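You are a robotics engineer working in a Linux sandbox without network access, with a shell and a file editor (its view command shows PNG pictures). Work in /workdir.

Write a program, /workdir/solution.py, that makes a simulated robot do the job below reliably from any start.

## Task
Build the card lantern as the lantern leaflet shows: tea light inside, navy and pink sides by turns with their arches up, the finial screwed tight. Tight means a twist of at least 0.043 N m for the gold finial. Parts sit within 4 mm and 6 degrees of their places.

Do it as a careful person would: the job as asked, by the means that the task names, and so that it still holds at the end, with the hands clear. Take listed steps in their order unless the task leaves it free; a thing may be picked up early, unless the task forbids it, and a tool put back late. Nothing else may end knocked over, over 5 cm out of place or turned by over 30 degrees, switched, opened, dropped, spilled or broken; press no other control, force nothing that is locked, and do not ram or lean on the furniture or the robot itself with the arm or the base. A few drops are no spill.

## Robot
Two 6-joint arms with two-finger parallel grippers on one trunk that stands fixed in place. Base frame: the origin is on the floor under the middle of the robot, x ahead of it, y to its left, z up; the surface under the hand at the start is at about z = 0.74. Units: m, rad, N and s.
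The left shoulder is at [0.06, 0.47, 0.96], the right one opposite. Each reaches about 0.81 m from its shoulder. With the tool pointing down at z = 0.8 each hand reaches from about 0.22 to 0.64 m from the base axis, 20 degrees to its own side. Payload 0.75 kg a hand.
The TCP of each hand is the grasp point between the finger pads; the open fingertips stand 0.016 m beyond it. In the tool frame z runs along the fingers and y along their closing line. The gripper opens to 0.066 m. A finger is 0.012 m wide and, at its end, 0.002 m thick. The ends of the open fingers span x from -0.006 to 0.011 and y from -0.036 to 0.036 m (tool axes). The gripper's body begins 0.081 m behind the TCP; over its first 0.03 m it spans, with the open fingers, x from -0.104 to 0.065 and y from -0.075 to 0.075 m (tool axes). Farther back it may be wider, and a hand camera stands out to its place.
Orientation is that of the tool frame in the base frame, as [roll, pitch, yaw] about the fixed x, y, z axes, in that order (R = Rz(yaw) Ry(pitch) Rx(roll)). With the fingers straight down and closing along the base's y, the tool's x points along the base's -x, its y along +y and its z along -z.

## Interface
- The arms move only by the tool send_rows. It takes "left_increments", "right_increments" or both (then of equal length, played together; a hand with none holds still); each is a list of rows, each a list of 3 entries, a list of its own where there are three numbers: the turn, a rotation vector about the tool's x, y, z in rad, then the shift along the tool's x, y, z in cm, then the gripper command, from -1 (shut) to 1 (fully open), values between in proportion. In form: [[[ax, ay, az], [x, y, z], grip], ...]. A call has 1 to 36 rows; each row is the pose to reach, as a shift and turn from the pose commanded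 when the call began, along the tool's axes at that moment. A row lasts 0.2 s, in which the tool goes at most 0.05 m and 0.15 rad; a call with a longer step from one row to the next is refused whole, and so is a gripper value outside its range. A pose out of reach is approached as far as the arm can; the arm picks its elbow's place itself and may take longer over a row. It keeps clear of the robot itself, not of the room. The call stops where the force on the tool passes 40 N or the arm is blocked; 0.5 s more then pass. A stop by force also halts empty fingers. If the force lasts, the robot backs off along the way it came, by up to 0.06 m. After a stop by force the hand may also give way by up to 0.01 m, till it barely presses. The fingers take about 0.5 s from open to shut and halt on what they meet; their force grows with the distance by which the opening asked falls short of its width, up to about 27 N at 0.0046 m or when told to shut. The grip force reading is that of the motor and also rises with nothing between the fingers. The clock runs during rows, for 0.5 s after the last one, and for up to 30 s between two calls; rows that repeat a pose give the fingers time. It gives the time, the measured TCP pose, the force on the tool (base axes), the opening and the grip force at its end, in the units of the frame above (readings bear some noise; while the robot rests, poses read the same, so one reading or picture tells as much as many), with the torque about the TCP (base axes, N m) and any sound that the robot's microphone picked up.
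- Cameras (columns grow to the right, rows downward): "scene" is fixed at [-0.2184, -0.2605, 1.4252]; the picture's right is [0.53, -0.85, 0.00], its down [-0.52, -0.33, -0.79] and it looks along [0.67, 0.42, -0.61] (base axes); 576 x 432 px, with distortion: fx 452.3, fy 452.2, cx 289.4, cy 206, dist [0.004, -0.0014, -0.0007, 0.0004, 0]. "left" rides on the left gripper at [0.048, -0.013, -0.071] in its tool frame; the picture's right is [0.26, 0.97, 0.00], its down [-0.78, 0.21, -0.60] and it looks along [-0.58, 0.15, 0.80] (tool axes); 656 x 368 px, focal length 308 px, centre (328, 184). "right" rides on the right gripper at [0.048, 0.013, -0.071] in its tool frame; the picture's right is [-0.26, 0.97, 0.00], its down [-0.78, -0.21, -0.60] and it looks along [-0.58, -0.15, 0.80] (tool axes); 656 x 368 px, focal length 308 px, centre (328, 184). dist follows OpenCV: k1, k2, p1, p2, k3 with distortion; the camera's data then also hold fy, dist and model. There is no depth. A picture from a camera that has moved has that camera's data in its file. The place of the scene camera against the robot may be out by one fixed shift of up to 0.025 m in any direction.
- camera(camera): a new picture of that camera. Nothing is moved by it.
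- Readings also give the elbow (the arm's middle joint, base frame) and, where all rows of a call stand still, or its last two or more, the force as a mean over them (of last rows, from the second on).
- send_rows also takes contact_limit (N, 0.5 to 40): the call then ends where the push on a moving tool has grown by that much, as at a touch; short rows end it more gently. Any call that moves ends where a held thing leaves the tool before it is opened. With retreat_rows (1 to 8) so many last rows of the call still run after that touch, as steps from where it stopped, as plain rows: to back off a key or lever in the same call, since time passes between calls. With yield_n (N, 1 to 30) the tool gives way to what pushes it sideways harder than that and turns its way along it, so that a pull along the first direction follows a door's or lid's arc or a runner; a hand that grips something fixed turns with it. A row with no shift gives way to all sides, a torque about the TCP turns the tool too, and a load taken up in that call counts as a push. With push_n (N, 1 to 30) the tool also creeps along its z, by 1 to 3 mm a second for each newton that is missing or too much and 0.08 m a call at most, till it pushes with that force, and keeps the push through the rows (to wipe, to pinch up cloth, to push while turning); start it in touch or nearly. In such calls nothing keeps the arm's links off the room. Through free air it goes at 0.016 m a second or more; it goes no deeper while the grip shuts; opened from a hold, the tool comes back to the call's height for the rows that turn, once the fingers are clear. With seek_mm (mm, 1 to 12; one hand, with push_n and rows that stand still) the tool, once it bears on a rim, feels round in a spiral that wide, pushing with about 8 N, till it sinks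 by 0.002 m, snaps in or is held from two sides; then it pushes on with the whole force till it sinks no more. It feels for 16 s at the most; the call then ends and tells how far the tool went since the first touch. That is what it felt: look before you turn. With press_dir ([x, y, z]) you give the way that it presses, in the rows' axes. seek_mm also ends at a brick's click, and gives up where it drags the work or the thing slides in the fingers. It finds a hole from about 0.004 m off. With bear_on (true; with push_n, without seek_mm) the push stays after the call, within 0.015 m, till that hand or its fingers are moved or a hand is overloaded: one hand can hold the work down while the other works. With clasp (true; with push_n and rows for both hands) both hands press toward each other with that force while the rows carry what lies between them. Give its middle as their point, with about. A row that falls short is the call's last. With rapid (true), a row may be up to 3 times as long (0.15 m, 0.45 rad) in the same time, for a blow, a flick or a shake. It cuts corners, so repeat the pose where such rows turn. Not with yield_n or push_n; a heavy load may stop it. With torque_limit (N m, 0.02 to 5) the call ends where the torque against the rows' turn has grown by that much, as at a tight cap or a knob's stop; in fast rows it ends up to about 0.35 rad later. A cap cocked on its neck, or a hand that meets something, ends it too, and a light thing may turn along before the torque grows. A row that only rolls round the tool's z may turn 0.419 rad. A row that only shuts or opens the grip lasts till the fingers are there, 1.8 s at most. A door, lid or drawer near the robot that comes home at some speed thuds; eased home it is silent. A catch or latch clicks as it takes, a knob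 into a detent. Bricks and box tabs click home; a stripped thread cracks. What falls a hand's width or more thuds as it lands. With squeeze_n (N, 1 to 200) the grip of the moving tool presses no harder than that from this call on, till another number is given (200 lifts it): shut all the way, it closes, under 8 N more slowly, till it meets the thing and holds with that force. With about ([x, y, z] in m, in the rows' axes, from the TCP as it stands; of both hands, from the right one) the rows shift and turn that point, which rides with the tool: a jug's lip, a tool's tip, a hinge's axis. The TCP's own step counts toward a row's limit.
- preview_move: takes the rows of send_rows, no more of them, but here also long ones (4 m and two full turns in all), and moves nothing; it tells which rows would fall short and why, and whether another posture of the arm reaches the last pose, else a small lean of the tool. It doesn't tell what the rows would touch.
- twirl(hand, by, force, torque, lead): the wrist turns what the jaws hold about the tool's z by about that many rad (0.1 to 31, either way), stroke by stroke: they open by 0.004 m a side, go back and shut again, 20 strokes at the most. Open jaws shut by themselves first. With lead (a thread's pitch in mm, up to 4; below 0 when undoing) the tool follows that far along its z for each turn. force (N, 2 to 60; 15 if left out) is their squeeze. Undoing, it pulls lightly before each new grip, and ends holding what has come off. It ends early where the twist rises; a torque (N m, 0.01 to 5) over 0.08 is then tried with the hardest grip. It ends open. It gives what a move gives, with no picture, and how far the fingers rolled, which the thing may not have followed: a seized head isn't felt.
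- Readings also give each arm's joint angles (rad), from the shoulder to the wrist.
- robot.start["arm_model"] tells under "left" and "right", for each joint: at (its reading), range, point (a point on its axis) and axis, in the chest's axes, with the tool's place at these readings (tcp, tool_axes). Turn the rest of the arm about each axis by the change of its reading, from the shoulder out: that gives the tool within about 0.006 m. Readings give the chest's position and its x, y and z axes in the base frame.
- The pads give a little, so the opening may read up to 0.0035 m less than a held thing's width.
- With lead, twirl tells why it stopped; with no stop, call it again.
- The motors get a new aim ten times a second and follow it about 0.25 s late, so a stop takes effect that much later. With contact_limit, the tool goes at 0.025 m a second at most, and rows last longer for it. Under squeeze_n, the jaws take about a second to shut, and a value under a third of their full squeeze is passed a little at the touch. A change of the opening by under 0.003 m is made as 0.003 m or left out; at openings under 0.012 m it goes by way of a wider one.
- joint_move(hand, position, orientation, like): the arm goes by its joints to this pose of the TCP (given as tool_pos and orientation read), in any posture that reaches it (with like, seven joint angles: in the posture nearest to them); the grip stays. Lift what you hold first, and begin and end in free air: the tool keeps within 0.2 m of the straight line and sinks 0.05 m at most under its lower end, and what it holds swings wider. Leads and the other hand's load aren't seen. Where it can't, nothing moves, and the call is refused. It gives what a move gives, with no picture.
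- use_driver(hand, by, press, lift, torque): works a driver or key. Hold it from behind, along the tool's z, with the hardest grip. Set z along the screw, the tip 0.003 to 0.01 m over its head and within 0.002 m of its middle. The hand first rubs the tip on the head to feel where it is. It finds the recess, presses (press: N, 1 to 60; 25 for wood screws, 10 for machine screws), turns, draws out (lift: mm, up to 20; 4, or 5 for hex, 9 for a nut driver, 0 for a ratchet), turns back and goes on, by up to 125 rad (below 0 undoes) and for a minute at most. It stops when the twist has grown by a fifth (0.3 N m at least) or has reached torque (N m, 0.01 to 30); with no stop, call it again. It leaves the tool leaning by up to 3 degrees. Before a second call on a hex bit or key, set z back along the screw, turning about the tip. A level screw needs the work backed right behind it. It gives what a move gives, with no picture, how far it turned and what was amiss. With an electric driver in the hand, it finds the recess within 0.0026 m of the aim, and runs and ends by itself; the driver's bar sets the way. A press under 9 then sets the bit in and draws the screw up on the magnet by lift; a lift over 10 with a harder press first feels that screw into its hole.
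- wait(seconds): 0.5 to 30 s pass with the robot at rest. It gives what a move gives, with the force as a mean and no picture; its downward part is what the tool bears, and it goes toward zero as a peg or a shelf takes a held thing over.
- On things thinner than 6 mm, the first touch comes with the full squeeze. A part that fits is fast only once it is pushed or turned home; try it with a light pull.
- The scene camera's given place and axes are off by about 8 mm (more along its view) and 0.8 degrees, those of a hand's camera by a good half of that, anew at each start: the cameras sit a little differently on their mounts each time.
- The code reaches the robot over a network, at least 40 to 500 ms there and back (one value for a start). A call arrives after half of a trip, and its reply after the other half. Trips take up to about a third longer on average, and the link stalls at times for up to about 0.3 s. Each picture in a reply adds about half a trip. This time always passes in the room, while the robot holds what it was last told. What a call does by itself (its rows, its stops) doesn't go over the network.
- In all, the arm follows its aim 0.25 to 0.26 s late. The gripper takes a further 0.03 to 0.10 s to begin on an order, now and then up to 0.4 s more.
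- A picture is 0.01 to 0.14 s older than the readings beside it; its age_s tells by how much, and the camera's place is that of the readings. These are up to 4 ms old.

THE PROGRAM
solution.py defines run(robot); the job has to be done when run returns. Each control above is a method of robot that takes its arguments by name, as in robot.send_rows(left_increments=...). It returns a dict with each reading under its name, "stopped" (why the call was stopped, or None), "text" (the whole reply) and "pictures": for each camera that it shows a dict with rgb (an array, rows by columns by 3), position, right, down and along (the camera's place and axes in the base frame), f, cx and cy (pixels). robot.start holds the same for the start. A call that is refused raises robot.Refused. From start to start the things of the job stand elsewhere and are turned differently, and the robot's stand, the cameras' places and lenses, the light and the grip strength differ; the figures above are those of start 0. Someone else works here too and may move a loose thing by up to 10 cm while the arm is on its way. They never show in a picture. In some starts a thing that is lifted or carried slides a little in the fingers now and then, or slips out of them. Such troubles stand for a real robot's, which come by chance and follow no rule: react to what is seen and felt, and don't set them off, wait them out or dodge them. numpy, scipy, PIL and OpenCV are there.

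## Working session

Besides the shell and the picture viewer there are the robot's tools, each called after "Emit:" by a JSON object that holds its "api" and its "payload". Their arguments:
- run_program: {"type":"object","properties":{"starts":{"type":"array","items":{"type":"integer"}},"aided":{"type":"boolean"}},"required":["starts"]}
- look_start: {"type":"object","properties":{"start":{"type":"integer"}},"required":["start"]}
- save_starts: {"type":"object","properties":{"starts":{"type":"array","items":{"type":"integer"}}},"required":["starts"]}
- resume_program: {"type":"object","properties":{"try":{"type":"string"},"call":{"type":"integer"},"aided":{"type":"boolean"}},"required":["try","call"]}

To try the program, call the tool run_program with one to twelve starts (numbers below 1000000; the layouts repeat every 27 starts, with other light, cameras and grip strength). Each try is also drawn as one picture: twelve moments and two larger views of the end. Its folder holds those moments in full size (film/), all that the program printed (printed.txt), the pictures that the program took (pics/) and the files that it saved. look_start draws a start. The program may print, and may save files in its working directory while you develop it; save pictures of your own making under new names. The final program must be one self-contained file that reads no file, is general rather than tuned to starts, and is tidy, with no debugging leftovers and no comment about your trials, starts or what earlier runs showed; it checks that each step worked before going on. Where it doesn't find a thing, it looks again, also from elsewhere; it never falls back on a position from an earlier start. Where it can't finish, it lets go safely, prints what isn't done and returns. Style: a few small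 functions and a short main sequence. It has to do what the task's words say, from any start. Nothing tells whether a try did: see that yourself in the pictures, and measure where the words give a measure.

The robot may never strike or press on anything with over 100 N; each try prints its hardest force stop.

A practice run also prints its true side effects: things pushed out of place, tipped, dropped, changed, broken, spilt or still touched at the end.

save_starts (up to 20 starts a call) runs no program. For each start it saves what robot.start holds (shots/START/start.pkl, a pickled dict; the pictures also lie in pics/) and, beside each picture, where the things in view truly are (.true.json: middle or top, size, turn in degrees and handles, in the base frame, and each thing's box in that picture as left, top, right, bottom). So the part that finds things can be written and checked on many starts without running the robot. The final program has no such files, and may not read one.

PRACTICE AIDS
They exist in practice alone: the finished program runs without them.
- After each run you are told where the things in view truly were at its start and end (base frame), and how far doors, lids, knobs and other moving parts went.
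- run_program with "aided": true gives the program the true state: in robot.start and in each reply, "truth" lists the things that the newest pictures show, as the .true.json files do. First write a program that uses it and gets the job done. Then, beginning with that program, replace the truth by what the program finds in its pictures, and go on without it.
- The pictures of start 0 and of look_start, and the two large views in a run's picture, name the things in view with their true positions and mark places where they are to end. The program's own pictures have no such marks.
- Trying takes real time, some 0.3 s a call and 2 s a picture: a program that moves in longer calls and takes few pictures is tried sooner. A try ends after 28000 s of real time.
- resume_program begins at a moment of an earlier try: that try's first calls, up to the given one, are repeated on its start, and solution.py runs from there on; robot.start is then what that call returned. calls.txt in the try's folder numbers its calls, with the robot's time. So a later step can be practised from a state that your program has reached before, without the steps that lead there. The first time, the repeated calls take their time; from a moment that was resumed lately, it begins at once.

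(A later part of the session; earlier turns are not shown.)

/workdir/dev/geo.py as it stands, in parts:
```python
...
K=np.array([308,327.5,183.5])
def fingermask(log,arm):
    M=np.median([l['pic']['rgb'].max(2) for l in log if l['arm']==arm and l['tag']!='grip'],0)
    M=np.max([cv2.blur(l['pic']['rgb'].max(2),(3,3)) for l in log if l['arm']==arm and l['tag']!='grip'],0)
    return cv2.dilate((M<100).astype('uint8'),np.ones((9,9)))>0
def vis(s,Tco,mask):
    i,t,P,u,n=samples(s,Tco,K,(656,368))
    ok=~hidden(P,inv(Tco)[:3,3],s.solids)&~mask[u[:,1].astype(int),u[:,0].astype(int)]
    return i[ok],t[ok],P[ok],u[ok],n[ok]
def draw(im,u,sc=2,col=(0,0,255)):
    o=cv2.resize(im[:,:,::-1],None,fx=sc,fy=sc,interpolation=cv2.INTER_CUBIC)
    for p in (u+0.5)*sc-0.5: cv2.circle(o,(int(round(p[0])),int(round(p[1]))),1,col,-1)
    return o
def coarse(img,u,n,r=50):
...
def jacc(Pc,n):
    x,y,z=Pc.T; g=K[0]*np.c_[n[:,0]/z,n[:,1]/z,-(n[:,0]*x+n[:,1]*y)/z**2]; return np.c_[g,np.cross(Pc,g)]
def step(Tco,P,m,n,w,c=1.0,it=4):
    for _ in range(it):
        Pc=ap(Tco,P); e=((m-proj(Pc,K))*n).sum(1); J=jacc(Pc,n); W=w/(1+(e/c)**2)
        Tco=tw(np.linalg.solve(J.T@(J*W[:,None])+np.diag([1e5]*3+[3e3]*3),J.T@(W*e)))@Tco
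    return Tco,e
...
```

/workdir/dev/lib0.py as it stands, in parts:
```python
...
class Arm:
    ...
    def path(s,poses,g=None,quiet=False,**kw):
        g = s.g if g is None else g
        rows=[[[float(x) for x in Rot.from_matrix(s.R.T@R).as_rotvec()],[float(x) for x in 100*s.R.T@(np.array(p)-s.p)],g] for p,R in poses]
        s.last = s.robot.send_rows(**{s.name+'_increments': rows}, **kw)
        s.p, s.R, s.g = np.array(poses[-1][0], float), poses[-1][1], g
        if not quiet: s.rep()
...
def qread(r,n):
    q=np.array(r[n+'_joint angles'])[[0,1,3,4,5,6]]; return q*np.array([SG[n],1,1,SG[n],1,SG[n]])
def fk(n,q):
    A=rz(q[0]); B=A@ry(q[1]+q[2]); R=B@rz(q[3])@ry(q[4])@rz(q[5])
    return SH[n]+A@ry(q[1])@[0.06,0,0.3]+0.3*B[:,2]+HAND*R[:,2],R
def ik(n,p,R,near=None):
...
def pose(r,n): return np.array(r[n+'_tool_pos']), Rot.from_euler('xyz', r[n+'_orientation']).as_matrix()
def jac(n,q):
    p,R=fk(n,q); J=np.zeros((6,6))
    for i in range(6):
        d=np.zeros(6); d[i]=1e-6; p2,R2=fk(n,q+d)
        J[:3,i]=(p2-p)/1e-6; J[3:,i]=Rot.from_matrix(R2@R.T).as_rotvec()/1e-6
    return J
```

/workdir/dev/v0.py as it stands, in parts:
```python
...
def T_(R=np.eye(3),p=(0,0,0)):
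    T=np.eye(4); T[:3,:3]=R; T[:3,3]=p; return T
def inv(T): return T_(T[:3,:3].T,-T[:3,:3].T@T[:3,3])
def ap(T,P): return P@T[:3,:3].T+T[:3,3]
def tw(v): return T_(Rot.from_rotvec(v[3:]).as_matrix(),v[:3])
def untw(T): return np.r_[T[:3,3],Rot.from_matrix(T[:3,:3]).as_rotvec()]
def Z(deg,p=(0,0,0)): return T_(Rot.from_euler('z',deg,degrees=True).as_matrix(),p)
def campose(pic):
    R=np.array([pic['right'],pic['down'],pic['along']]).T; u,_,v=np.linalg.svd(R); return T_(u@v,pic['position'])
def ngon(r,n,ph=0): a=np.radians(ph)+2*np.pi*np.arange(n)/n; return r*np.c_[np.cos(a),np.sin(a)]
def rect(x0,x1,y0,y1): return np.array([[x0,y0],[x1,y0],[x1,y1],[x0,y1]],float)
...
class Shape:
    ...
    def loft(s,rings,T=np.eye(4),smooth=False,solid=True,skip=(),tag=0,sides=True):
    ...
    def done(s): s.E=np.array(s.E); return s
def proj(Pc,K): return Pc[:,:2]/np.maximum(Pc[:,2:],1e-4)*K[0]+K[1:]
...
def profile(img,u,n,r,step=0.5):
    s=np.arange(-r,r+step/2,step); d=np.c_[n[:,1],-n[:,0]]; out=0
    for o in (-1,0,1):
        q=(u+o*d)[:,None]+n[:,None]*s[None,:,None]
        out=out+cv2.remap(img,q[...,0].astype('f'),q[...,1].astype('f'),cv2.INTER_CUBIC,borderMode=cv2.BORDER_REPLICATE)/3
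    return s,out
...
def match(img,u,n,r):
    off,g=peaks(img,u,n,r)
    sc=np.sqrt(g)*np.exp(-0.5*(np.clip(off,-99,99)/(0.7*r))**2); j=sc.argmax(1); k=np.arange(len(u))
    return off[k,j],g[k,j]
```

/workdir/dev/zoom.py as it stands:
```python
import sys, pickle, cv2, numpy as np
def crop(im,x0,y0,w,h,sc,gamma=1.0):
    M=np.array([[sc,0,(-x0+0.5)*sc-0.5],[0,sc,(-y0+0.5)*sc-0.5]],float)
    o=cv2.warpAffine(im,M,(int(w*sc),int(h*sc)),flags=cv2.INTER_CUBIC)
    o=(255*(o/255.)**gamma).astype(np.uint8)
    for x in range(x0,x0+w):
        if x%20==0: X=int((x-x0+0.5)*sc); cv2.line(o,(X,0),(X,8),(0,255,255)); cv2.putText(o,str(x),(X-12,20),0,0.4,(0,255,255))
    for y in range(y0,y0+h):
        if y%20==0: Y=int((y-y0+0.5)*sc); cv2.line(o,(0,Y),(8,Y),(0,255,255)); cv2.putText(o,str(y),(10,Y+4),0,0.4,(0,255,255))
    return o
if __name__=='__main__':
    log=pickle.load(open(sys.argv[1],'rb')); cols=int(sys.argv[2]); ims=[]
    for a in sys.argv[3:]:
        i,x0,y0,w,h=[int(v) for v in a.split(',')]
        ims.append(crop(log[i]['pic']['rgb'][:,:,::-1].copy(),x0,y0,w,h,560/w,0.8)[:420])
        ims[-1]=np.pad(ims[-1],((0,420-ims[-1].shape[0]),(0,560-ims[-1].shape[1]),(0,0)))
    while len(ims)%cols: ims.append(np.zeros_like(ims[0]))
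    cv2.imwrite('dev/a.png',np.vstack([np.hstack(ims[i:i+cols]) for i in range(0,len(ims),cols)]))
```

View /workdir/dev/a.png

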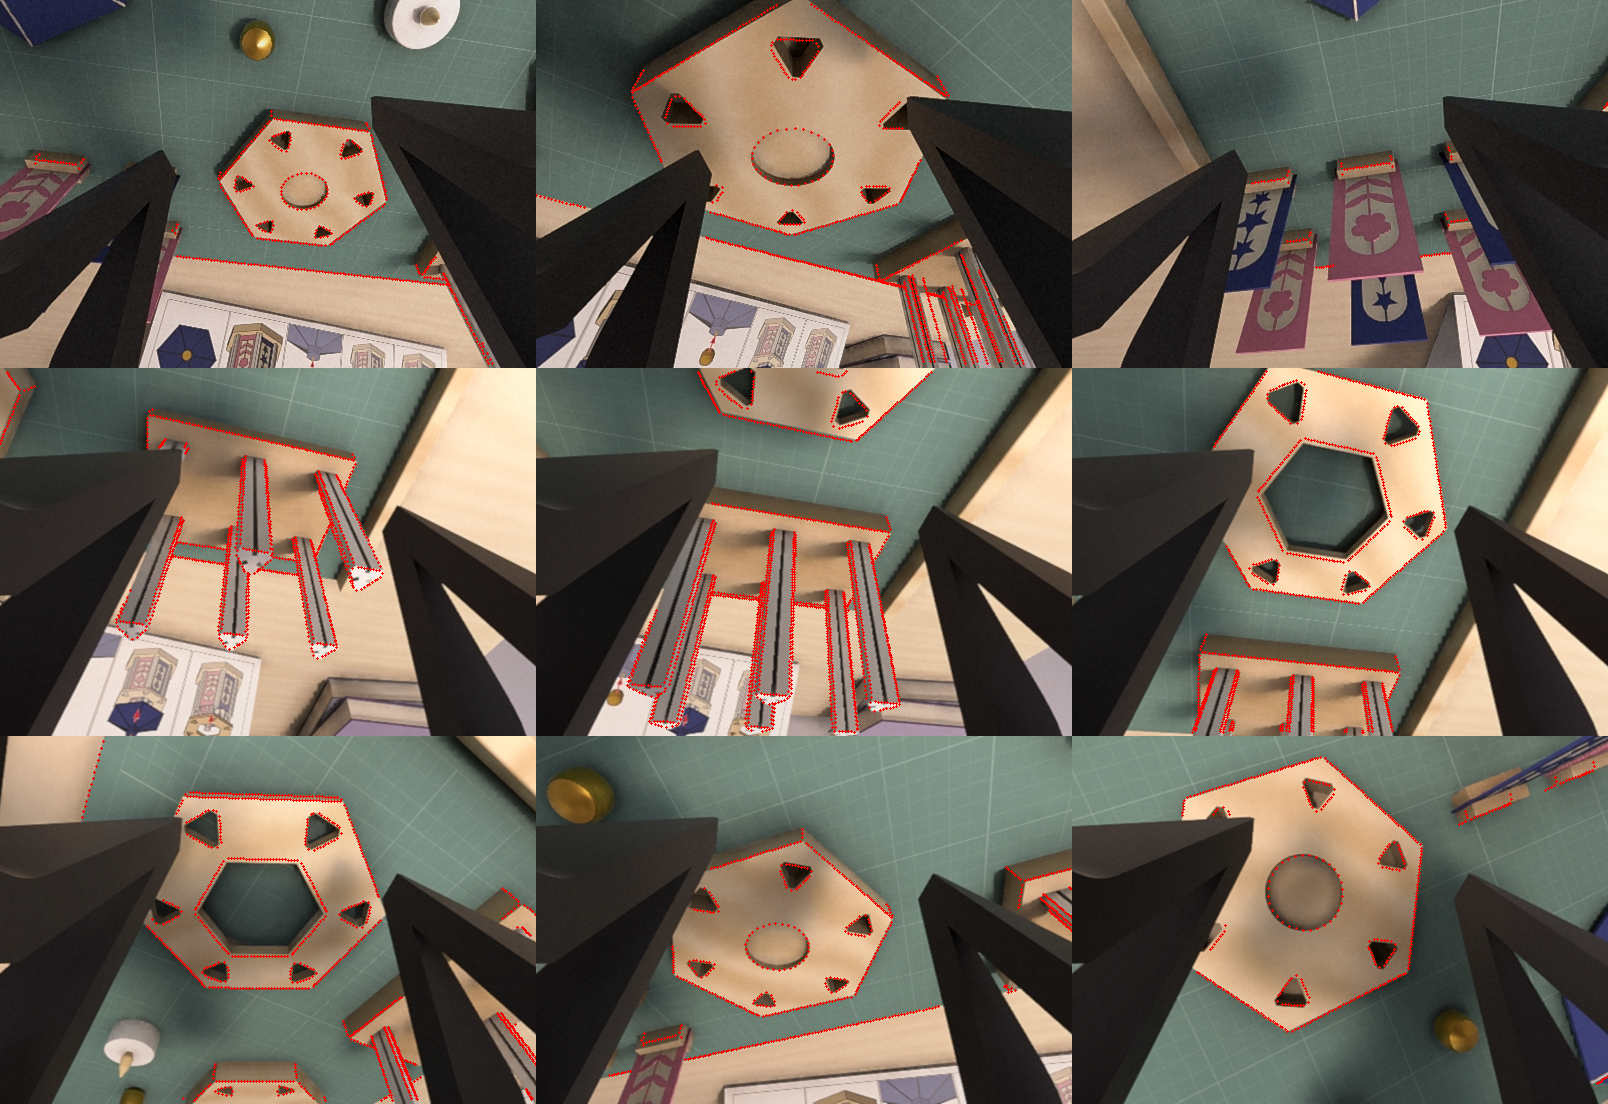

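```bash
cd /workdir; cat > dev/geo2.py <<'E'
import sys; sys.path.insert(0,'dev')
from geo import *
import geo
np.set_printoptions(precision=2,suppress=True,linewidth=170)
G=dict(geo.G); G.update(ri=0.034,hb=0.0095,ha=0.0055,rx0=-0.213,rx1=0.123,ry0=0.316,ry1=0.33,rh=0.012,
  fx=-0.155,fy=-0.193,fa=177*np.pi/180*0.05,fr=0.071,fz0=0.005,fz1=0.007,fz2=0.038,fr2=0.013,fb=0.014,fz3=0.052,sr=0.003,fz4=0.060,
  tx=-0.137,ty=0.042,tr=0.0185,th=0.018,
  nx=-0.108,ny=-0.052,nr0=0.009,nr1=0.011,nr2=0.009,nz1=0.006,nz2=0.014,nz3=0.022,nr12=0.011)
def model(G):
    s=geo.model(G); s.E=list(s.E); g=type('g',(),G)
    for sg in (1,-1):
        r=rect(g.rx0,g.rx1,*sorted((sg*g.ry0,sg*g.ry1))); s.loft([(r,0),(r,g.rh)],skip=(0,),tag=10)
    T=Z(np.degrees(g.fa/0.05),(g.fx,g.fy,0))
    s.loft([(ngon(g.fr,6),g.fz1),(ngon(g.fr2,6),g.fz2)],T,skip=(1,),sides=False,tag=11)
    s.loft([(ngon(g.fb,6),g.fz2),(ngon(g.fb,6),g.fz3)],T,tag=12)
    s.loft([(ngon(g.sr,16),g.fz3),(ngon(g.sr,16),g.fz4)],T,smooth=True,tag=12)
    s.loft([(ngon(g.tr,32),0),(ngon(g.tr,32),g.th)],Z(0,(g.tx,g.ty,0)),smooth=True,tag=13)
    s.loft([(ngon(g.nr0,24),0),(ngon(g.nr1,24),g.nz1),(ngon(g.nr12,24),g.nz2),(ngon(g.nr2,24),g.nz3)],Z(0,(g.nx,g.ny,0)),smooth=True,tag=14)
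    return s.done()
if __name__=='__main__':
    log=pickle.load(open('runs/006_start0/log.pkl','rb')); B=Z(0,(0.502,0.01,0.75)); s=model(G)
    masks={a:fingermask(log,a) for a in ('left','right')}; poses={}
    ks=[k for k,l in enumerate(log) if l['tag']!='grip' and k!=19]
    for k in ks:
        l=log[k]; img=l['pic']['rgb'].astype('f'); sg=1 if l['arm']=='left' else -1
        Tco=tw(np.r_[0.003,0,0,np.radians([2,0,-2.5*sg])])@inv(campose(l['pic']))@B
        i,t,P,u,n=vis(s,Tco,masks[l['arm']]); m=coarse(img,u,n).astype(float)
        Tco,e=step(Tco,np.r_[P,P],np.r_[m,m],np.r_[n,n[:,::-1]*[1,-1]],np.ones(2*len(P)),10)
        for r in (8,6,4,4):
            i,t,P,u,n=vis(s,Tco,masks[l['arm']]); o,g=match(img,u,n,r); Tco,e=step(Tco,P,u+o[:,None]*n,n,(g>0)*1.,r/3)
        poses[k]=Tco
    fixed={'ro':0.068,'pdx':0.058,'pdy':0.052,'cdx':0.066,'bh':0,'by':0,'fz0':0,'ct0':0.0015,'nz3':0.022}
    names=[k for k in G if k not in fixed]; Kx={'left':np.zeros(4),'right':np.zeros(4)}
    for it,r in enumerate((5,4,4,3,3,2.5,2,2,2)):
        s=model(G); D=[]
        for nme in names:
            G2=dict(G); G2[nme]+=1e-5; D.append((model(G2).E[:,:6]-s.E[:,:6])/1e-5)
        D=np.array(D); N=len(names); M=N+8+6*len(ks); H=np.zeros((M,M)); b=np.zeros(M); es={}; tags=[]
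        for c,k in enumerate(ks):
            l=log[k]; Tco=poses[k]; img=l['pic']['rgb'].astype('f'); kx=Kx[l['arm']]
            i,t,P,u,n=vis(s,Tco,masks[l['arm']]); w=(u-K[1:])/K[0]; r2=(w*w).sum(1)[:,None]
            u=u+kx[0]*w+kx[1:3]+kx[3]*w*r2
            e,g=match(img,u,n,r); Pc=ap(Tco,P); J6=jacc(Pc,n); J=np.zeros((len(P),M))
            dP=D[:,i,:3]*(1-t)[None,:,None]+D[:,i,3:]*t[None,:,None]
            J[:,:N]=np.einsum('kij,ij->ik',dP@Tco[:3,:3].T,J6[:,:3]); a=N+4*(l['arm']=='right')
            J[:,a:a+4]=np.c_[(w*n).sum(1),n,(w*r2*n).sum(1)]
            J[:,N+8+6*c:N+14+6*c]=J6; W=(g>0)*np.minimum(g/15,1)/(1+(e/(r/4))**2)
            H+=J.T@(J*W[:,None]); b+=J.T@(W*e); es[k]=np.median(np.abs(e[g>0])); tags.append(np.c_[s.E[i,13],np.abs(e)][g>0])
        H+=np.diag([1e5]*N+[1e-2 if it>3 else 1e6]*8+([1e5]*3+[3e3]*3)*len(ks)); x=np.linalg.solve(H,b)
        for nme,d in zip(names,x): G[nme]+=d
        Kx['left']+=x[N:N+4]; Kx['right']+=x[N+4:N+8]
        for c,k in enumerate(ks): poses[k]=tw(x[N+8+6*c:N+14+6*c])@poses[k]
    print({k:round(v*1000,2) for k,v in G.items()}); print(Kx); print(np.array(list(es.values())))
    tags=np.vstack(tags); print({int(t):round(float(np.median(tags[tags[:,0]==t,1])),2) for t in np.unique(tags[:,0])})
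    pickle.dump((G,poses,Kx),open('dev/geo.pkl','wb'))
    ims=[]
    for k in (0,11,15,14,18,23,28,26,2):
        l=log[k]; ims.append(draw(l['pic']['rgb'],vis(model(G),poses[k],masks[l['arm']])[3][::2],1.5)[:450,200:-200])
    cv2.imwrite('dev/a.png',np.vstack([np.hstack(ims[i:i+3]) for i in (0,3,6)]))
E
time python3 dev/geo2.py 2>&1 | sed 's/np.float64//g'
```

```text
{'pr': (70.55), 'hr': (52.29), 'ha': (5.61), 'hb': (8.62), 'rr': (19.6), 'ph': (18.44), 'sx0': (-1.75), 'sx1': (94.53), 'sy0': (142.8), 'sy1': (282.79), 'sh': (18.09), 'pa': (5.46), 'pb': (8.54), 'pl': (121.05), 'px': (15.36), 'py': (161.16), 'pdx': 58.0, 'pdy': 52.0, 'cw': (19.49), 'ct0': 1.5, 'ct1': (9.0), 'chh': (15.92), 'cx': (13.0), 'cy': (-129.27), 'cdx': 66.0, 'ro': 68.0, 'ri': (33.63), 'rhr': (51.87), 'rha': (5.84), 'rhb': (8.82), 'rz0': (8.95), 'rz1': (16.07), 'rx': (-117.49), 'ry': (205.82), 'bx0': (-215.11), 'bx1': (125.34), 'by': 318.0, 'bh': 12.0, 'rx0': (-213.86), 'rx1': (130.33), 'ry0': (317.41), 'ry1': (330.92), 'rh': (7.05), 'fx': (-155.35), 'fy': (-192.58), 'fa': (153.85), 'fr': (70.91), 'fz0': 5.0, 'fz1': (8.51), 'fz2': (38.71), 'fr2': (13.0), 'fb': (14.87), 'fz3': (52.52), 'sr': (2.74), 'fz4': (59.77), 'tx': (-137.29), 'ty': (42.6), 'tr': (18.57), 'th': (17.47), 'nx': (-108.73), 'ny': (-51.99), 'nr0': (7.16), 'nr1': (10.58), 'nr2': (9.13), 'nz1': (4.93), 'nz2': (7.11), 'nz3': 22.0, 'nr12': (10.97)}
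{'left': array([ 0.63,  0.58, -0.1 , -1.  ]), 'right': array([ 1.58,  0.77, -1.02,  0.37])}
[0.2  0.35 0.25 0.12 0.11 0.38 0.62 0.39 0.62 0.67 0.45 0.28 0.36 0.29 0.52 0.48 0.49 0.29 0.26 0.21 0.24 0.15 0.23 0.23 0.09 0.46 0.44]
{1: 0.19, 2: 0.25, 3: 0.2, 4: 0.38, 5: 0.41, 6: 0.5, 7: 0.12, 8: 0.14, 9: 0.16, 10: 0.32, 11: 0.46, 12: 0.46, 13: 0.42, 14: 0.64}
real	0m16.545s
user	0m20.775s
sys	0m0.750s
```

View /workdir/dev/a.png

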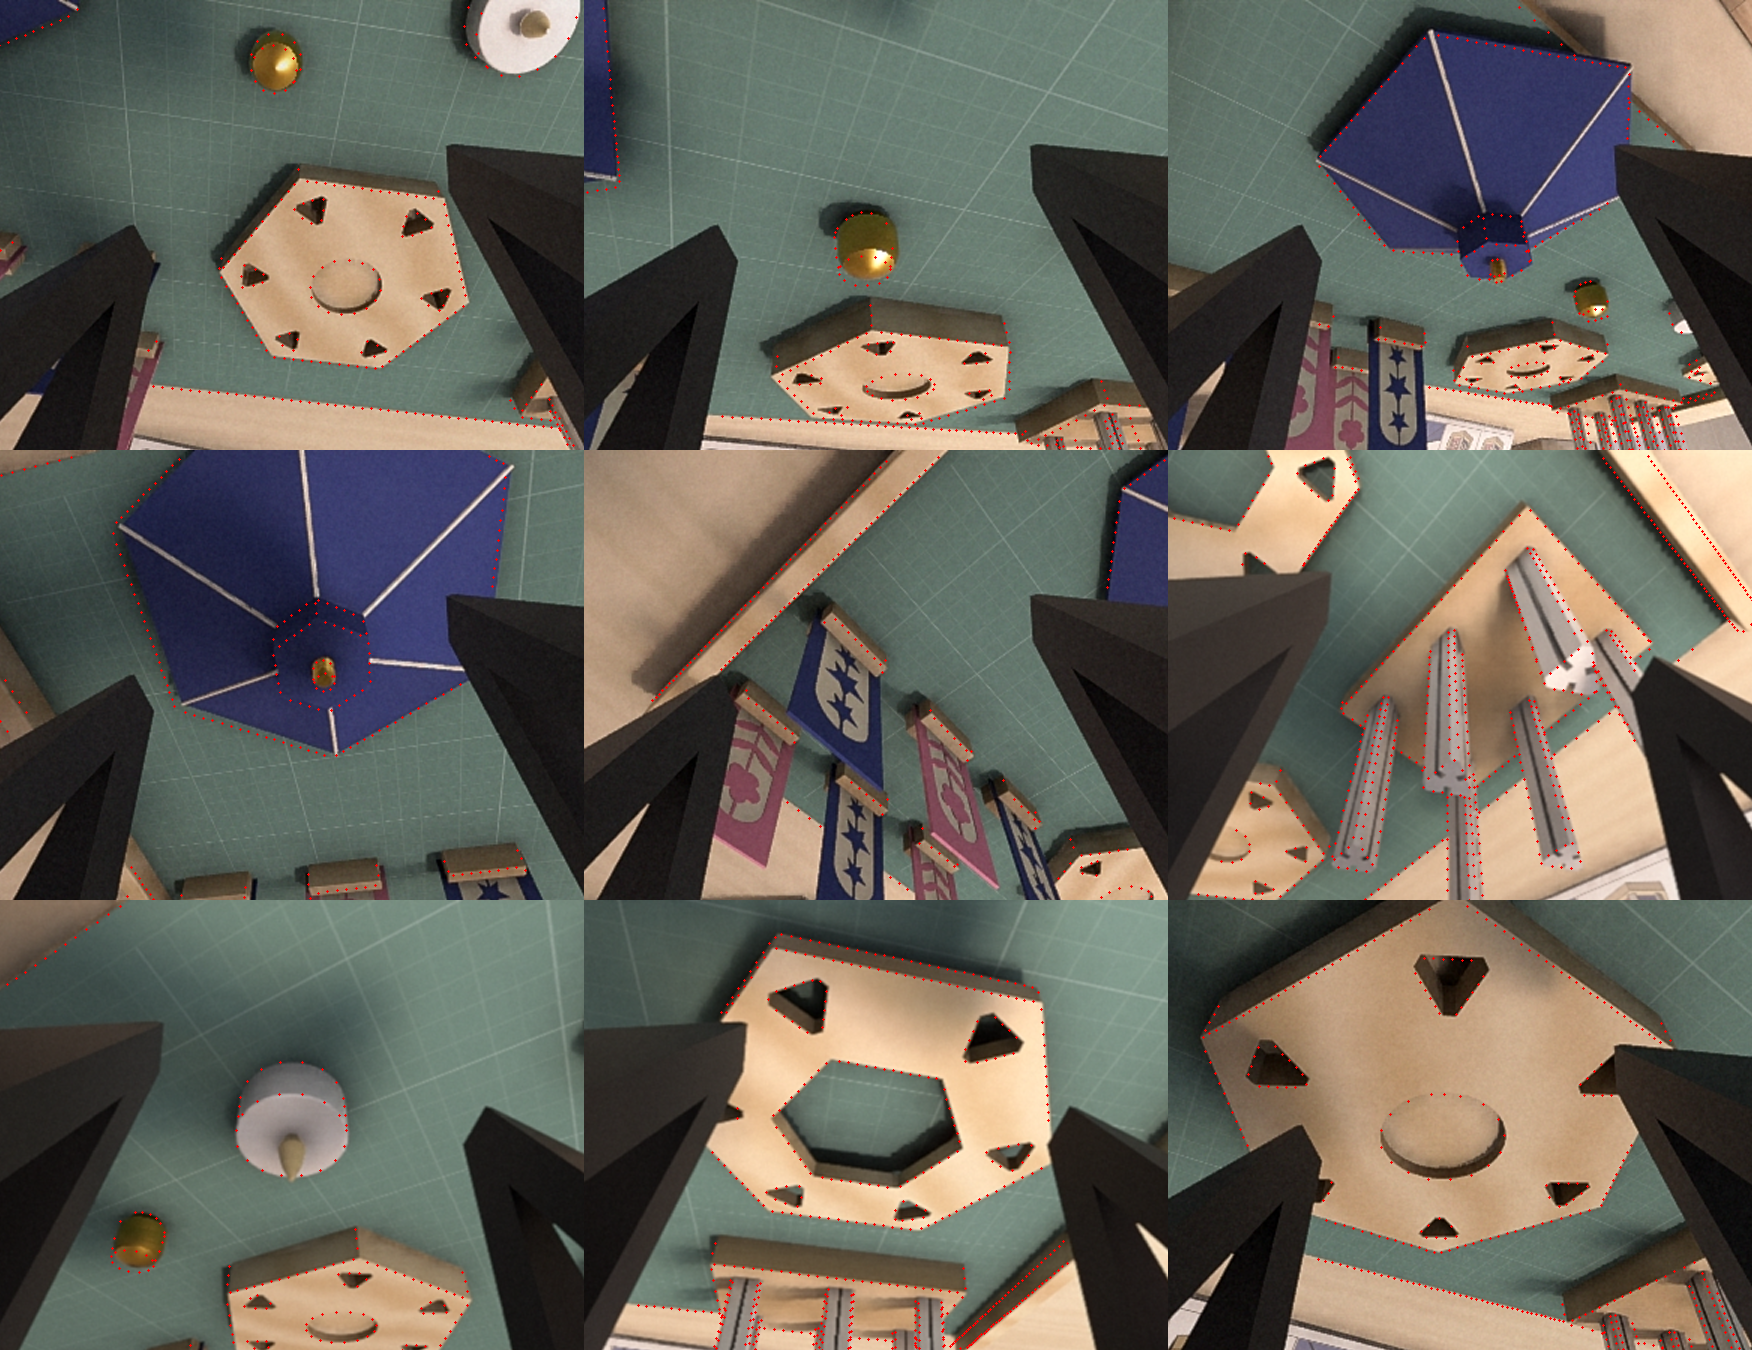

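```bash
cd /workdir; cat > dev/geo3.py <<'E'
import sys; sys.path.insert(0,'dev')
from geo2 import *
G,poses,Kx=pickle.load(open('dev/geo.pkl','rb'))
log=pickle.load(open('runs/006_start0/log.pkl','rb')); masks={a:fingermask(log,a) for a in ('left','right')}
gam=float(sys.argv[1]); free=int(sys.argv[2])
ks=[k for k in poses if k not in (12,13,14,15,16,17,18,11,10)]
names=['pr','hr','ha','hb','rr','ph','sx0','sx1','sy0','sy1','sh','pa','pb','pl','px','py','ri','rhr','rha','rhb','rz0','rz1','rx','ry','bx0','bx1','ro']
Kx={'left':np.zeros(5),'right':np.zeros(5)}
for it,r in enumerate((3,3,2.5,2,2,2)):
    s=model(G); D=[]
    for nme in names:
        G2=dict(G); G2[nme]+=1e-5; D.append((model(G2).E[:,:6]-s.E[:,:6])/1e-5)
    D=np.array(D); N=len(names); M=N+10+6*len(ks); H=np.zeros((M,M)); b=np.zeros(M); es={}; tags=[]
    for c,k in enumerate(ks):
        l=log[k]; Tco=poses[k]; img=(l['pic']['rgb'].astype('f')/200)**gam*200; kx=Kx[l['arm']]
        i,t,P,u,n=vis(s,Tco,masks[l['arm']]); w=(u-K[1:])/K[0]; r2=(w*w).sum(1)[:,None]
        u=u+kx[0]*w+kx[1:3]+kx[3]*w*r2
        e,g=match(img,u,n,r); Pc=ap(Tco,P); J6=jacc(Pc,n); J=np.zeros((len(P),M))
        _,pr=profile(img,u+np.clip(e,-5,5)[:,None]*n,n,2); I=pr.mean(2); con=(I[:,-1]-I[:,0])/(I[:,-1]+I[:,0])
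        e=e-kx[4]*con
        dP=D[:,i,:3]*(1-t)[None,:,None]+D[:,i,3:]*t[None,:,None]
        J[:,:N]=np.einsum('kij,ij->ik',dP@Tco[:3,:3].T,J6[:,:3]); a=N+5*(l['arm']=='right')
        J[:,a:a+5]=np.c_[(w*n).sum(1),n,(w*r2*n).sum(1),con]
        J[:,N+10+6*c:N+16+6*c]=J6; W=(g>0)*np.minimum(g/15,1)/(1+(e/(r/5))**2)*np.isin(s.E[i,13],(1,2,3,4,5,7,8,9))*np.where(s.E[i,13]==5,0.3,1)
        H+=J.T@(J*W[:,None]); b+=J.T@(W*e); es[k]=np.median(np.abs(e[W>0])); tags.append(np.c_[s.E[i,13],np.abs(e)][W>0])
    H+=np.diag([1e5]*N+([1e-2 if free else 1e6]*4+[1e-2])*2+([1e5]*3+[3e3]*3)*len(ks)); x=np.linalg.solve(H,b)
    for nme,d in zip(names,x): G[nme]+=d
    Kx['left']+=x[N:N+5]; Kx['right']+=x[N+5:N+10]
    for c,k in enumerate(ks): poses[k]=tw(x[N+10+6*c:N+16+6*c])@poses[k]
print({k:round(float(G[k])*1000,2) for k in names}); print(Kx); print(np.array(list(es.values())))
tags=np.vstack(tags); print({int(t):round(float(np.median(tags[tags[:,0]==t,1])),3) for t in np.unique(tags[:,0])})
pickle.dump((G,{k:poses[k] for k in ks},Kx),open('dev/geo3.pkl','wb'))
E
python3 dev/geo3.py 1 1; python3 dev/geo3.py 2.2 0;  python3 dev/geo3.py 1 0
```

```text
{'pr': 70.1, 'hr': 52.05, 'ha': 5.79, 'hb': 8.79, 'rr': 19.63, 'ph': 18.29, 'sx0': -1.09, 'sx1': 93.27, 'sy0': 142.05, 'sy1': 282.15, 'sh': 18.34, 'pa': 5.52, 'pb': 8.53, 'pl': 119.45, 'px': 16.84, 'py': 160.11, 'ri': 33.94, 'rhr': 51.97, 'rha': 6.07, 'rhb': 9.07, 'rz0': 9.35, 'rz1': 16.36, 'rx': -117.05, 'ry': 205.11, 'bx0': -214.93, 'bx1': 124.97, 'ro': 68.0}
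{'left': array([ 0.27, -0.  ,  0.24, -0.22, -0.73]), 'right': array([ 0.59, -0.11,  0.54, -0.02, -0.45])}
[0.06 0.08 0.2  0.05 0.06 0.15 0.37 0.39 0.1  0.1  0.07 0.1  0.07 0.06 0.07 0.04 0.04 0.07]
{1: 0.054, 2: 0.06, 3: 0.071, 4: 0.095, 5: 0.219, 7: 0.057, 8: 0.046, 9: 0.057}
{'pr': 70.07, 'hr': 52.02, 'ha': 5.78, 'hb': 8.78, 'rr': 19.62, 'ph': 18.22, 'sx0': -1.09, 'sx1': 93.28, 'sy0': 142.01, 'sy1': 282.03, 'sh': 18.28, 'pa': 5.52, 'pb': 8.52, 'pl': 119.22, 'px': 16.92, 'py': 160.01, 'ri': 33.94, 'rhr': 51.97, 'rha': 6.06, 'rhb': 9.06, 'rz0': 9.25, 'rz1': 16.27, 'rx': -117.0, 'ry': 205.03, 'bx0': -214.85, 'bx1': 124.87, 'ro': 67.99}
{'left': array([ 0.  ,  0.  ,  0.  , -0.  , -0.12]), 'right': array([ 0.  ,  0.  , -0.  ,  0.  , -0.11])}
[0.06 0.06 0.08 0.05 0.05 0.2  0.39 0.51 0.1  0.1  0.07 0.09 0.06 0.05 0.05 0.04 0.04 0.06]
{1: 0.047, 2: 0.048, 3: 0.069, 4: 0.097, 5: 0.189, 7: 0.052, 8: 0.046, 9: 0.052}
{'pr': 70.08, 'hr': 52.04, 'ha': 5.79, 'hb': 8.78, 'rr': 19.62, 'ph': 18.25, 'sx0': -1.08, 'sx1': 93.21, 'sy0': 142.0, 'sy1': 282.08, 'sh': 18.31, 'pa': 5.52, 'pb': 8.53, 'pl': 119.3, 'px': 16.91, 'py': 160.04, 'ri': 33.95, 'rhr': 51.98, 'rha': 6.07, 'rhb': 9.07, 'rz0': 9.3, 'rz1': 16.31, 'rx': -117.03, 'ry': 205.05, 'bx0': -214.88, 'bx1': 124.88, 'ro': 68.01}
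{'left': array([ 0.  ,  0.  ,  0.  , -0.  , -0.73]), 'right': array([ 0.  ,  0.  , -0.  ,  0.  , -0.44])}
[0.06 0.07 0.13 0.05 0.06 0.15 0.37 0.37 0.1  0.1  0.07 0.1  0.06 0.05 0.06 0.04 0.04 0.08]
{1: 0.053, 2: 0.057, 3: 0.074, 4: 0.093, 5: 0.212, 7: 0.056, 8: 0.047, 9: 0.053}
```

```bash
cd /workdir; cat > dev/a4.py <<'E'
import sys; sys.path.insert(0,'dev')
from geo2 import *
from zoom import crop
import lib0
from scipy.optimize import least_squares
G,poses,Kx=pickle.load(open('dev/geo3.pkl','rb'))
log=pickle.load(open('runs/006_start0/log.pkl','rb')); masks={a:fingermask(log,a) for a in ('left','right')}
ims=[]
for k,x0,y0 in ((23,360,115),(22,380,165),(24,290,300)):
    o=crop(log[k]['pic']['rgb'][:,:,::-1].copy(),x0,y0,80,60,7)
    for p in (vis(model(G),poses[k],masks['left'])[3]-[x0,y0]+0.5)*7-0.5: cv2.circle(o,(int(round(p[0])),int(round(p[1]))),1,(0,0,255),-1)
    ims.append(o)
cv2.imwrite('dev/a.png',np.hstack(ims))
G0,poses0,_=pickle.load(open('dev/geo.pkl','rb'))
B=Z(0,(0.502,0.01,0.75))
for arm in ('left','right'):
    P=dict(poses0); P.update(poses)
    ks=[k for k in P if log[k]['arm']==arm and k not in (21,22,13,14)]
    Q=[];TC=[];M0=[]
    for k in ks:
        p,R=lib0.pose(log[k]['read'],arm); Q.append(lib0.ik(arm,p,R,lib0.qread(log[k]['read'],arm))); TC.append(B@inv(P[k])); M0.append(untw(inv(T_(R,p))@campose(log[k]['pic'])))
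    M0=np.array(M0); print(arm,'mount',M0.mean(0)*1000,M0.std(0)*1000); M=tw(M0.mean(0))
    def res(x,pr=1):
        out=[]
        for q,T in zip(Q,TC):
            J=lib0.jac(arm,q); p,R=lib0.fk(arm,q)
            g=np.zeros(6); g[1]=np.sin(q[1]+.2)*.3+.15*np.sin(q[1]+q[2]); g[2]=.3*np.sin(q[1]+q[2])
            Jw=J[:3]-np.cross(J[3:].T,0.1*R[:,2]).T; g[3:]=-Jw[2,3:]
            p,R=lib0.fk(arm,q+x[:6]+x[12:18]*g)
            d=untw(inv(T_(R,p)@M@tw(x[6:12]))@T); out.append(np.r_[d[:3]*1000,np.degrees(d[3:])*3])
        return np.r_[np.ravel(out),pr*x[:6]/0.05,pr*x[6:9]/0.004,pr*x[9:12]/0.008,pr*x[12:]/0.1]
    r=least_squares(res,np.zeros(18)); x=r.x
    print('off deg',np.degrees(x[:6]),'mount',x[6:9]*1000,np.degrees(x[9:12]),'sag',x[12:]*1000)
    print(np.c_[ks,res(x)[:6*len(ks)].reshape(-1,6)/[1,1,1,3,3,3],Q])
E
python3 dev/a4.py
```

```text
left mount [  48.01  -12.65  -70.76 -543.95 -418.81 1264.05] [0.33 0.23 0.21 1.23 0.96 0.97]
off deg [-1.11 -0.01 -0.    2.78  0.07  0.17] mount [-5.7   1.03  4.21] [-0.65 -0.4  -0.21] sag [ -0.    10.44 -21.9  -14.28  43.8    0.  ]
[[20.   -0.29 -0.49 -0.5  -0.08  0.06  0.03 -0.56  0.4   1.45 -0.    1.31 -0.56]
 [23.   -0.63 -0.18 -0.57 -0.12 -0.04 -0.02 -0.44  0.48  1.39 -0.    1.31  0.61]
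 [24.    0.2  -0.48 -0.24 -0.11  0.01  0.05 -0.63  0.38  1.77  0.13  0.89 -0.71]
 [25.   -0.03 -0.11 -0.15  0.02 -0.06 -0.05 -0.65  0.4   1.77 -0.11  1.11 -0.6 ]
 [26.   -0.26 -0.31 -0.38 -0.04  0.14  0.05 -0.86  0.26  2.14  0.35  0.62 -1.13]
 [27.   -0.38  0.25 -0.06 -0.07  0.01 -0.04 -0.6   0.3   1.99  0.    0.87  0.62]
 [28.    0.02  0.41  0.75 -0.03  0.09 -0.03 -0.98  0.5   1.69  0.06  0.8  -0.32]
 [29.    0.14  0.55  0.67  0.06 -0.06 -0.   -0.85  0.87  0.93  0.    1.36 -0.32]
 [30.    0.72  0.39  0.3  -0.07 -0.02 -0.02 -0.82  0.92  0.92  0.02  1.11 -0.14]
 [36.    0.16  0.12  0.47  0.08 -0.24 -0.04 -0.84  0.58  1.47  0.3   0.36  2.57]
 [37.   -0.01 -0.09 -0.02  0.03 -0.1  -0.02 -0.84  0.72  1.35  0.23  0.4   2.65]]
right mount [  48.6    12.88  -70.64 -448.26 -583.15 1758.46] [0.34 0.36 0.32 1.18 1.32 1.51]
off deg [ 0.47 -1.1  -0.1  -1.03  0.07 -2.03] mount [ 1.48 -2.62  1.86] [-0.12 -0.21 -0.24] sag [  0.    36.7   -2.04 171.56 178.4    0.  ]
[[ 0.   -0.73  1.87  1.42 -0.03  0.16  0.03  0.91  0.8   0.87  0.    1.5   0.57]
 [ 1.   -1.32  1.35  1.08 -0.17  0.33  0.01  0.86  0.93  0.85 -0.06  1.22  0.36]
 [ 2.   -1.66  0.68  1.19 -0.1   0.44 -0.18  0.85  0.93  0.92 -0.03  1.04  0.08]
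 [ 3.   -1.45  1.37  0.81  0.17  0.17 -0.04  0.87  0.92  0.94  0.    1.31  0.08]
 [ 4.   -0.68  0.98  0.44 -0.11  0.09  0.06  0.89  0.97  0.77  0.    1.42  0.89]
 [10.   -0.64 -1.05 -0.05 -0.31 -0.04  0.06  0.94  0.8   1.21  0.    1.17  0.94]
 [11.    6.37  0.82 -3.97  0.53 -1.5   0.55  1.04  0.53  1.72 -0.28  0.65  0.72]
 [12.   -0.3   0.12  0.12  0.05 -0.   -0.24  0.96  0.43  1.55 -0.    1.2   0.96]
 [15.    0.07 -1.31  0.16  0.32  0.02  0.26  0.7  -0.04  2.47  0.24  0.32 -0.38]
 [16.    1.47  0.02 -5.46  0.14 -0.77 -0.77  0.63  0.49  1.51 -0.    1.15  0.62]
 [17.   -0.48 -4.73  4.32 -0.98  0.73  0.2   0.53  0.75  0.97  0.13  1.66  0.53]
 [18.   -0.56 -0.28  0.05  0.43  0.28 -0.05  0.39  0.39  1.56 -0.    1.23 -0.65]]
```

View /workdir/dev/a.png

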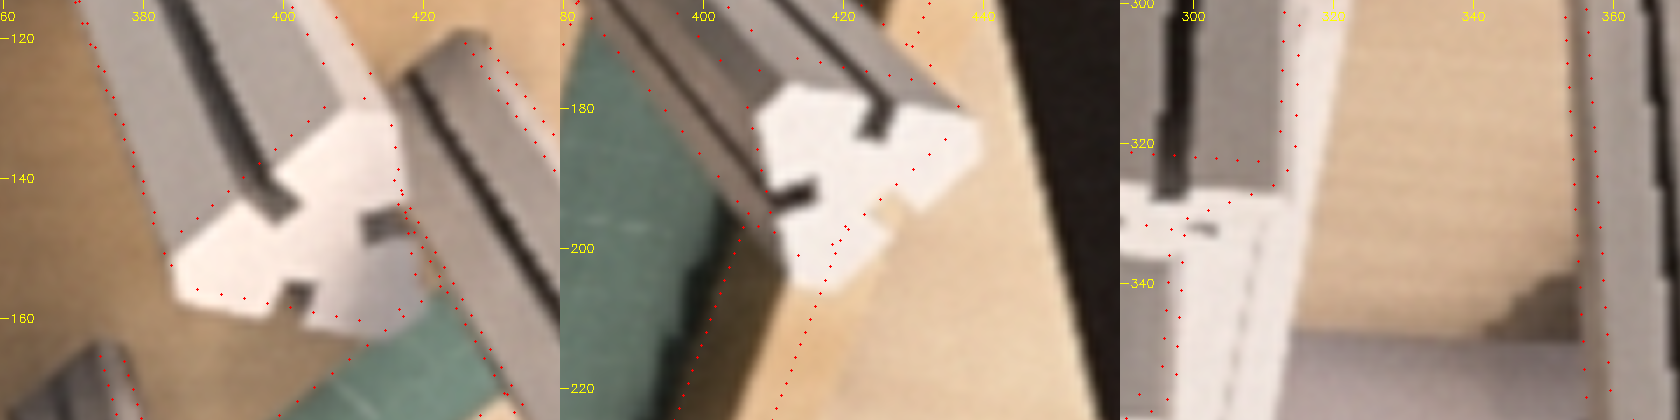

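```bash
cd /workdir; cat > dev/a5.py <<'E'
import sys; sys.path.insert(0,'dev')
import pickle, cv2, numpy as np
from zoom import crop
log=pickle.load(open('runs/006_start0/log.pkl','rb'))
ims=[]
for k in (9,5,6,7):
    print(k,log[k]['read']['right_opening'])
    o=crop(log[k]['pic']['rgb'][:,:,::-1].copy(),0,60,656,308,1.4,0.55)
    ims.append(o)
print([log[k]['read']['right_opening'] for k in range(4,10)],[log[k]['read']['left_opening'] for k in range(30,36)])
cv2.imwrite('dev/a.png',np.vstack([np.hstack(ims[:2]),np.hstack(ims[2:])]))
E
python3 dev/a5.py
```

```text
9 0.0659
5 0.05
6 0.0329
7 0.017
[0.0659, 0.05, 0.0329, 0.017, 0.0, 0.0659] [0.0659, 0.05, 0.0329, 0.017, 0.0, 0.0659]
```

View /workdir/dev/a.png

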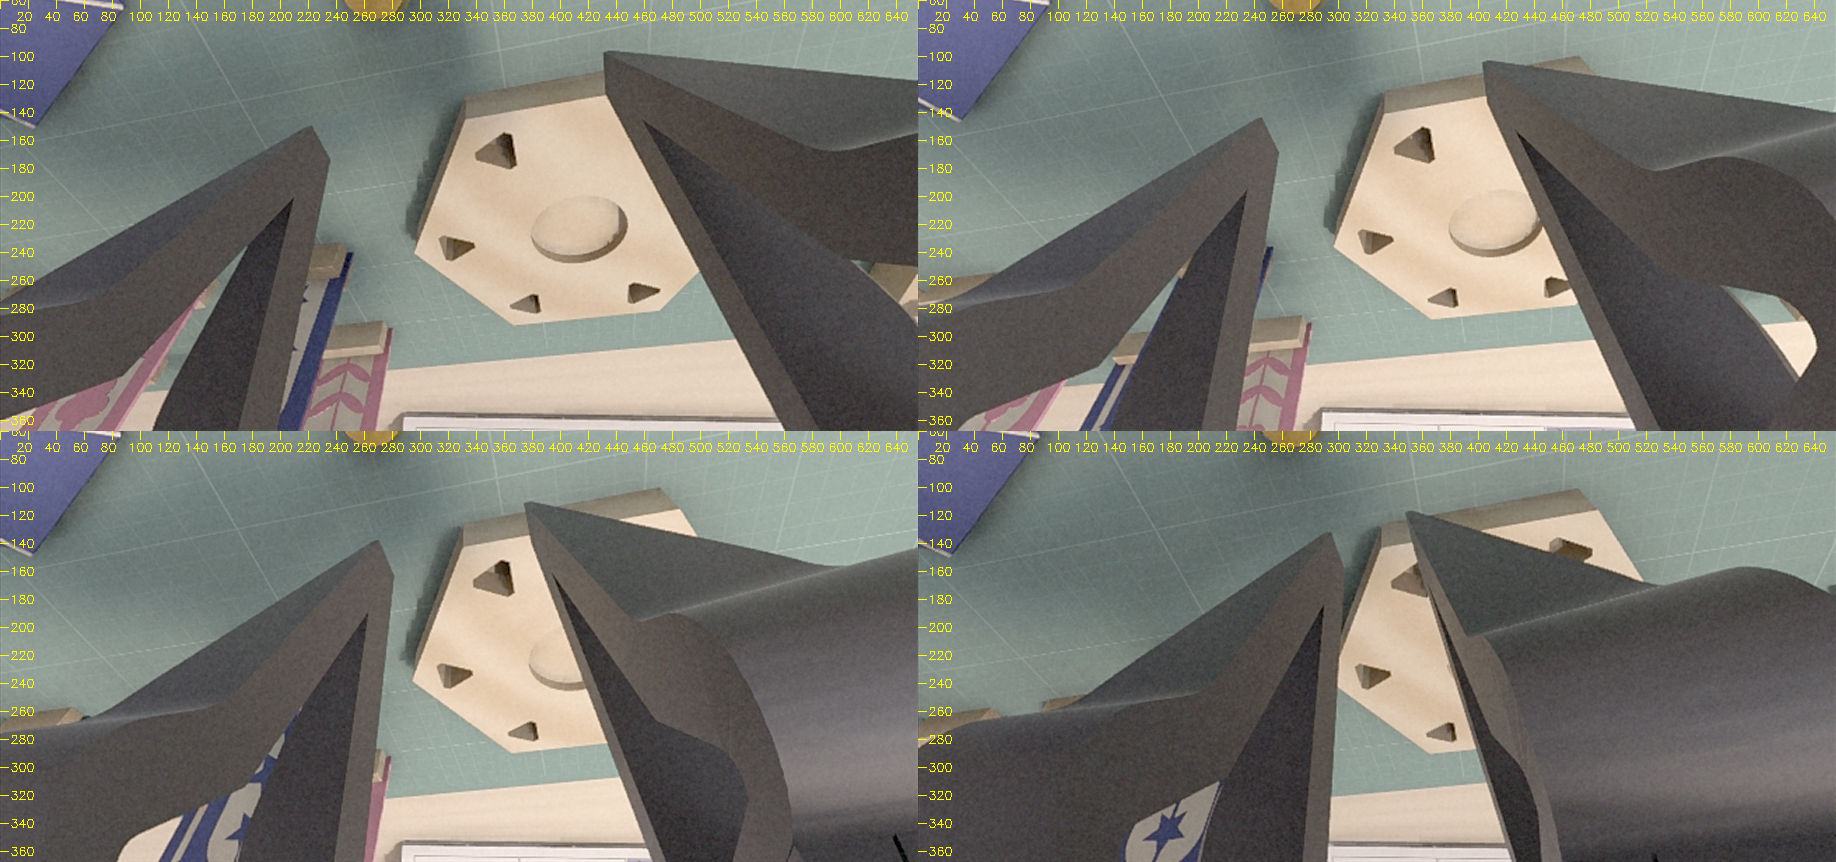

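```bash
cd /workdir; cat > dev/a6.py <<'E'
import sys; sys.path.insert(0,'dev')
from v0 import *; import lib0, pickle
from scipy.optimize import least_squares
np.set_printoptions(precision=2,suppress=True,linewidth=170)
K=np.array([308,327.5,183.5])
# nominal mounts from the start data
for arm in ('left','right'):
    M=[]
    for s in range(27):
        d=pickle.load(open(f'shots/{s}/start.pkl','rb')); p,R=lib0.pose(d,arm); M.append(inv(T_(R,p))@campose(d['pictures'][arm]))
    M=np.array(M); print(arm); print(np.round(M.mean(0)[:3],5).tolist(), M.std(0).max(), M[:,:3,3].std(0)*1000)
M=M.mean(0); u,_,v=np.linalg.svd(M[:3,:3]); M[:3,:3]=u@v
op=[.0659,.05,.0329,.017]
obs={'A':([(431,97),(403,103),(375,110),(349,117)],[(222,150),(245,144),(269,138),(294,132)]),
'B':([(432,127),(407,132),(380,139),None],[(235,174),(257,168),(281,163),(304,158)]),
'W':([(460,146),(427,152),(394,160),(365,168)],[(209,201),(235,195),(262,189),(289,183)]),
'bump':([(590,168),(525,182),(453,196),(391,207)],[None,(100,268),(150,258),(205,246)]),
'out':([None,None,(590,157),(517,168)],[None,(25,268),(85,262),(130,252)]),
'W2':([None,(575,264),(468,274),(398,284)],[(86,330),(128,322),(175,316),None])}
def res(x):
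    C=inv(M@tw(x[:6])); out=[x[:3]/0.003,x[3:6]/0.008,(x[6:9]-[0.006,0,0.016])/[0.002,0.0003,0.0003],[(x[9]+x[6])/0.0003]]
    for k,(nm,(a,b)) in enumerate(obs.items()):
        P=x[6+3*k:9+3*k]
        for sg,l in ((1,a),(-1,b)):
            for o,u in zip(op,l):
                if u: out.append((proj(ap(C,np.array([[P[0],sg*(P[1]+o/2),P[2]]])),K)[0]-u)*(1 if k<3 else .2))
    return np.concatenate(out)
r=least_squares(res,np.zeros(24)+0.001); print(r.x[:3]*1000,np.degrees(r.x[3:6])); print(dict(zip(obs,r.x[6:].reshape(-1,3)*1000))); print(np.abs(r.fun).max())
C=M@tw(r.x[:6])
for sg,us in ((1,(557,511,465,420)),(-1,(198,233,265,295))):
    for o,u in zip(op,us):
        d=C[:3,:3]@np.r_[(np.array([u,367.5])-K[1:])/K[0],1]; print((C[:3,3]+d*(sg*o/2-C[1,3])/d[1])*1000)
E
python3 dev/a6.py
```

```text
left
[[0.25573, -0.77551, -0.57722, 0.04812], [0.96675, 0.20508, 0.15277, -0.01272], [-0.0001, -0.59709, 0.80217, -0.07074]] 0.001278137144097519 [0.25 0.22 0.17]
right
[[-0.25642, -0.77551, -0.57691, 0.0482], [0.96656, -0.20586, -0.15289, 0.01261], [-0.0002, -0.59682, 0.80237, -0.07047]] 0.0011714470431851878 [0.5  0.52 0.14]
[0.48 2.54 2.03] [-0.02  0.18  0.39]
{'A': array([ 4.97,  0.23, 16.  ]), 'B': array([-4.94,  0.15, 16.15]), 'W': array([-1.22,  1.91, -2.41]), 'bump': array([ 17.35,   4.75, -40.47]), 'out': array([ 15.46,  22.98, -35.9 ]), 'W2': array([  7.67,   5.84, -44.95])}
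6.244630413639925
[-12.77  32.95 -49.75]
[ -6.13  25.   -51.49]
[ 13.42  16.45 -58.29]
[ 360.8     8.5  -195.63]
[-16.68 -32.95 -40.67]
[-17.49 -25.   -41.26]
[-15.   -16.45 -43.23]
[-10.55  -8.5  -45.91]
```

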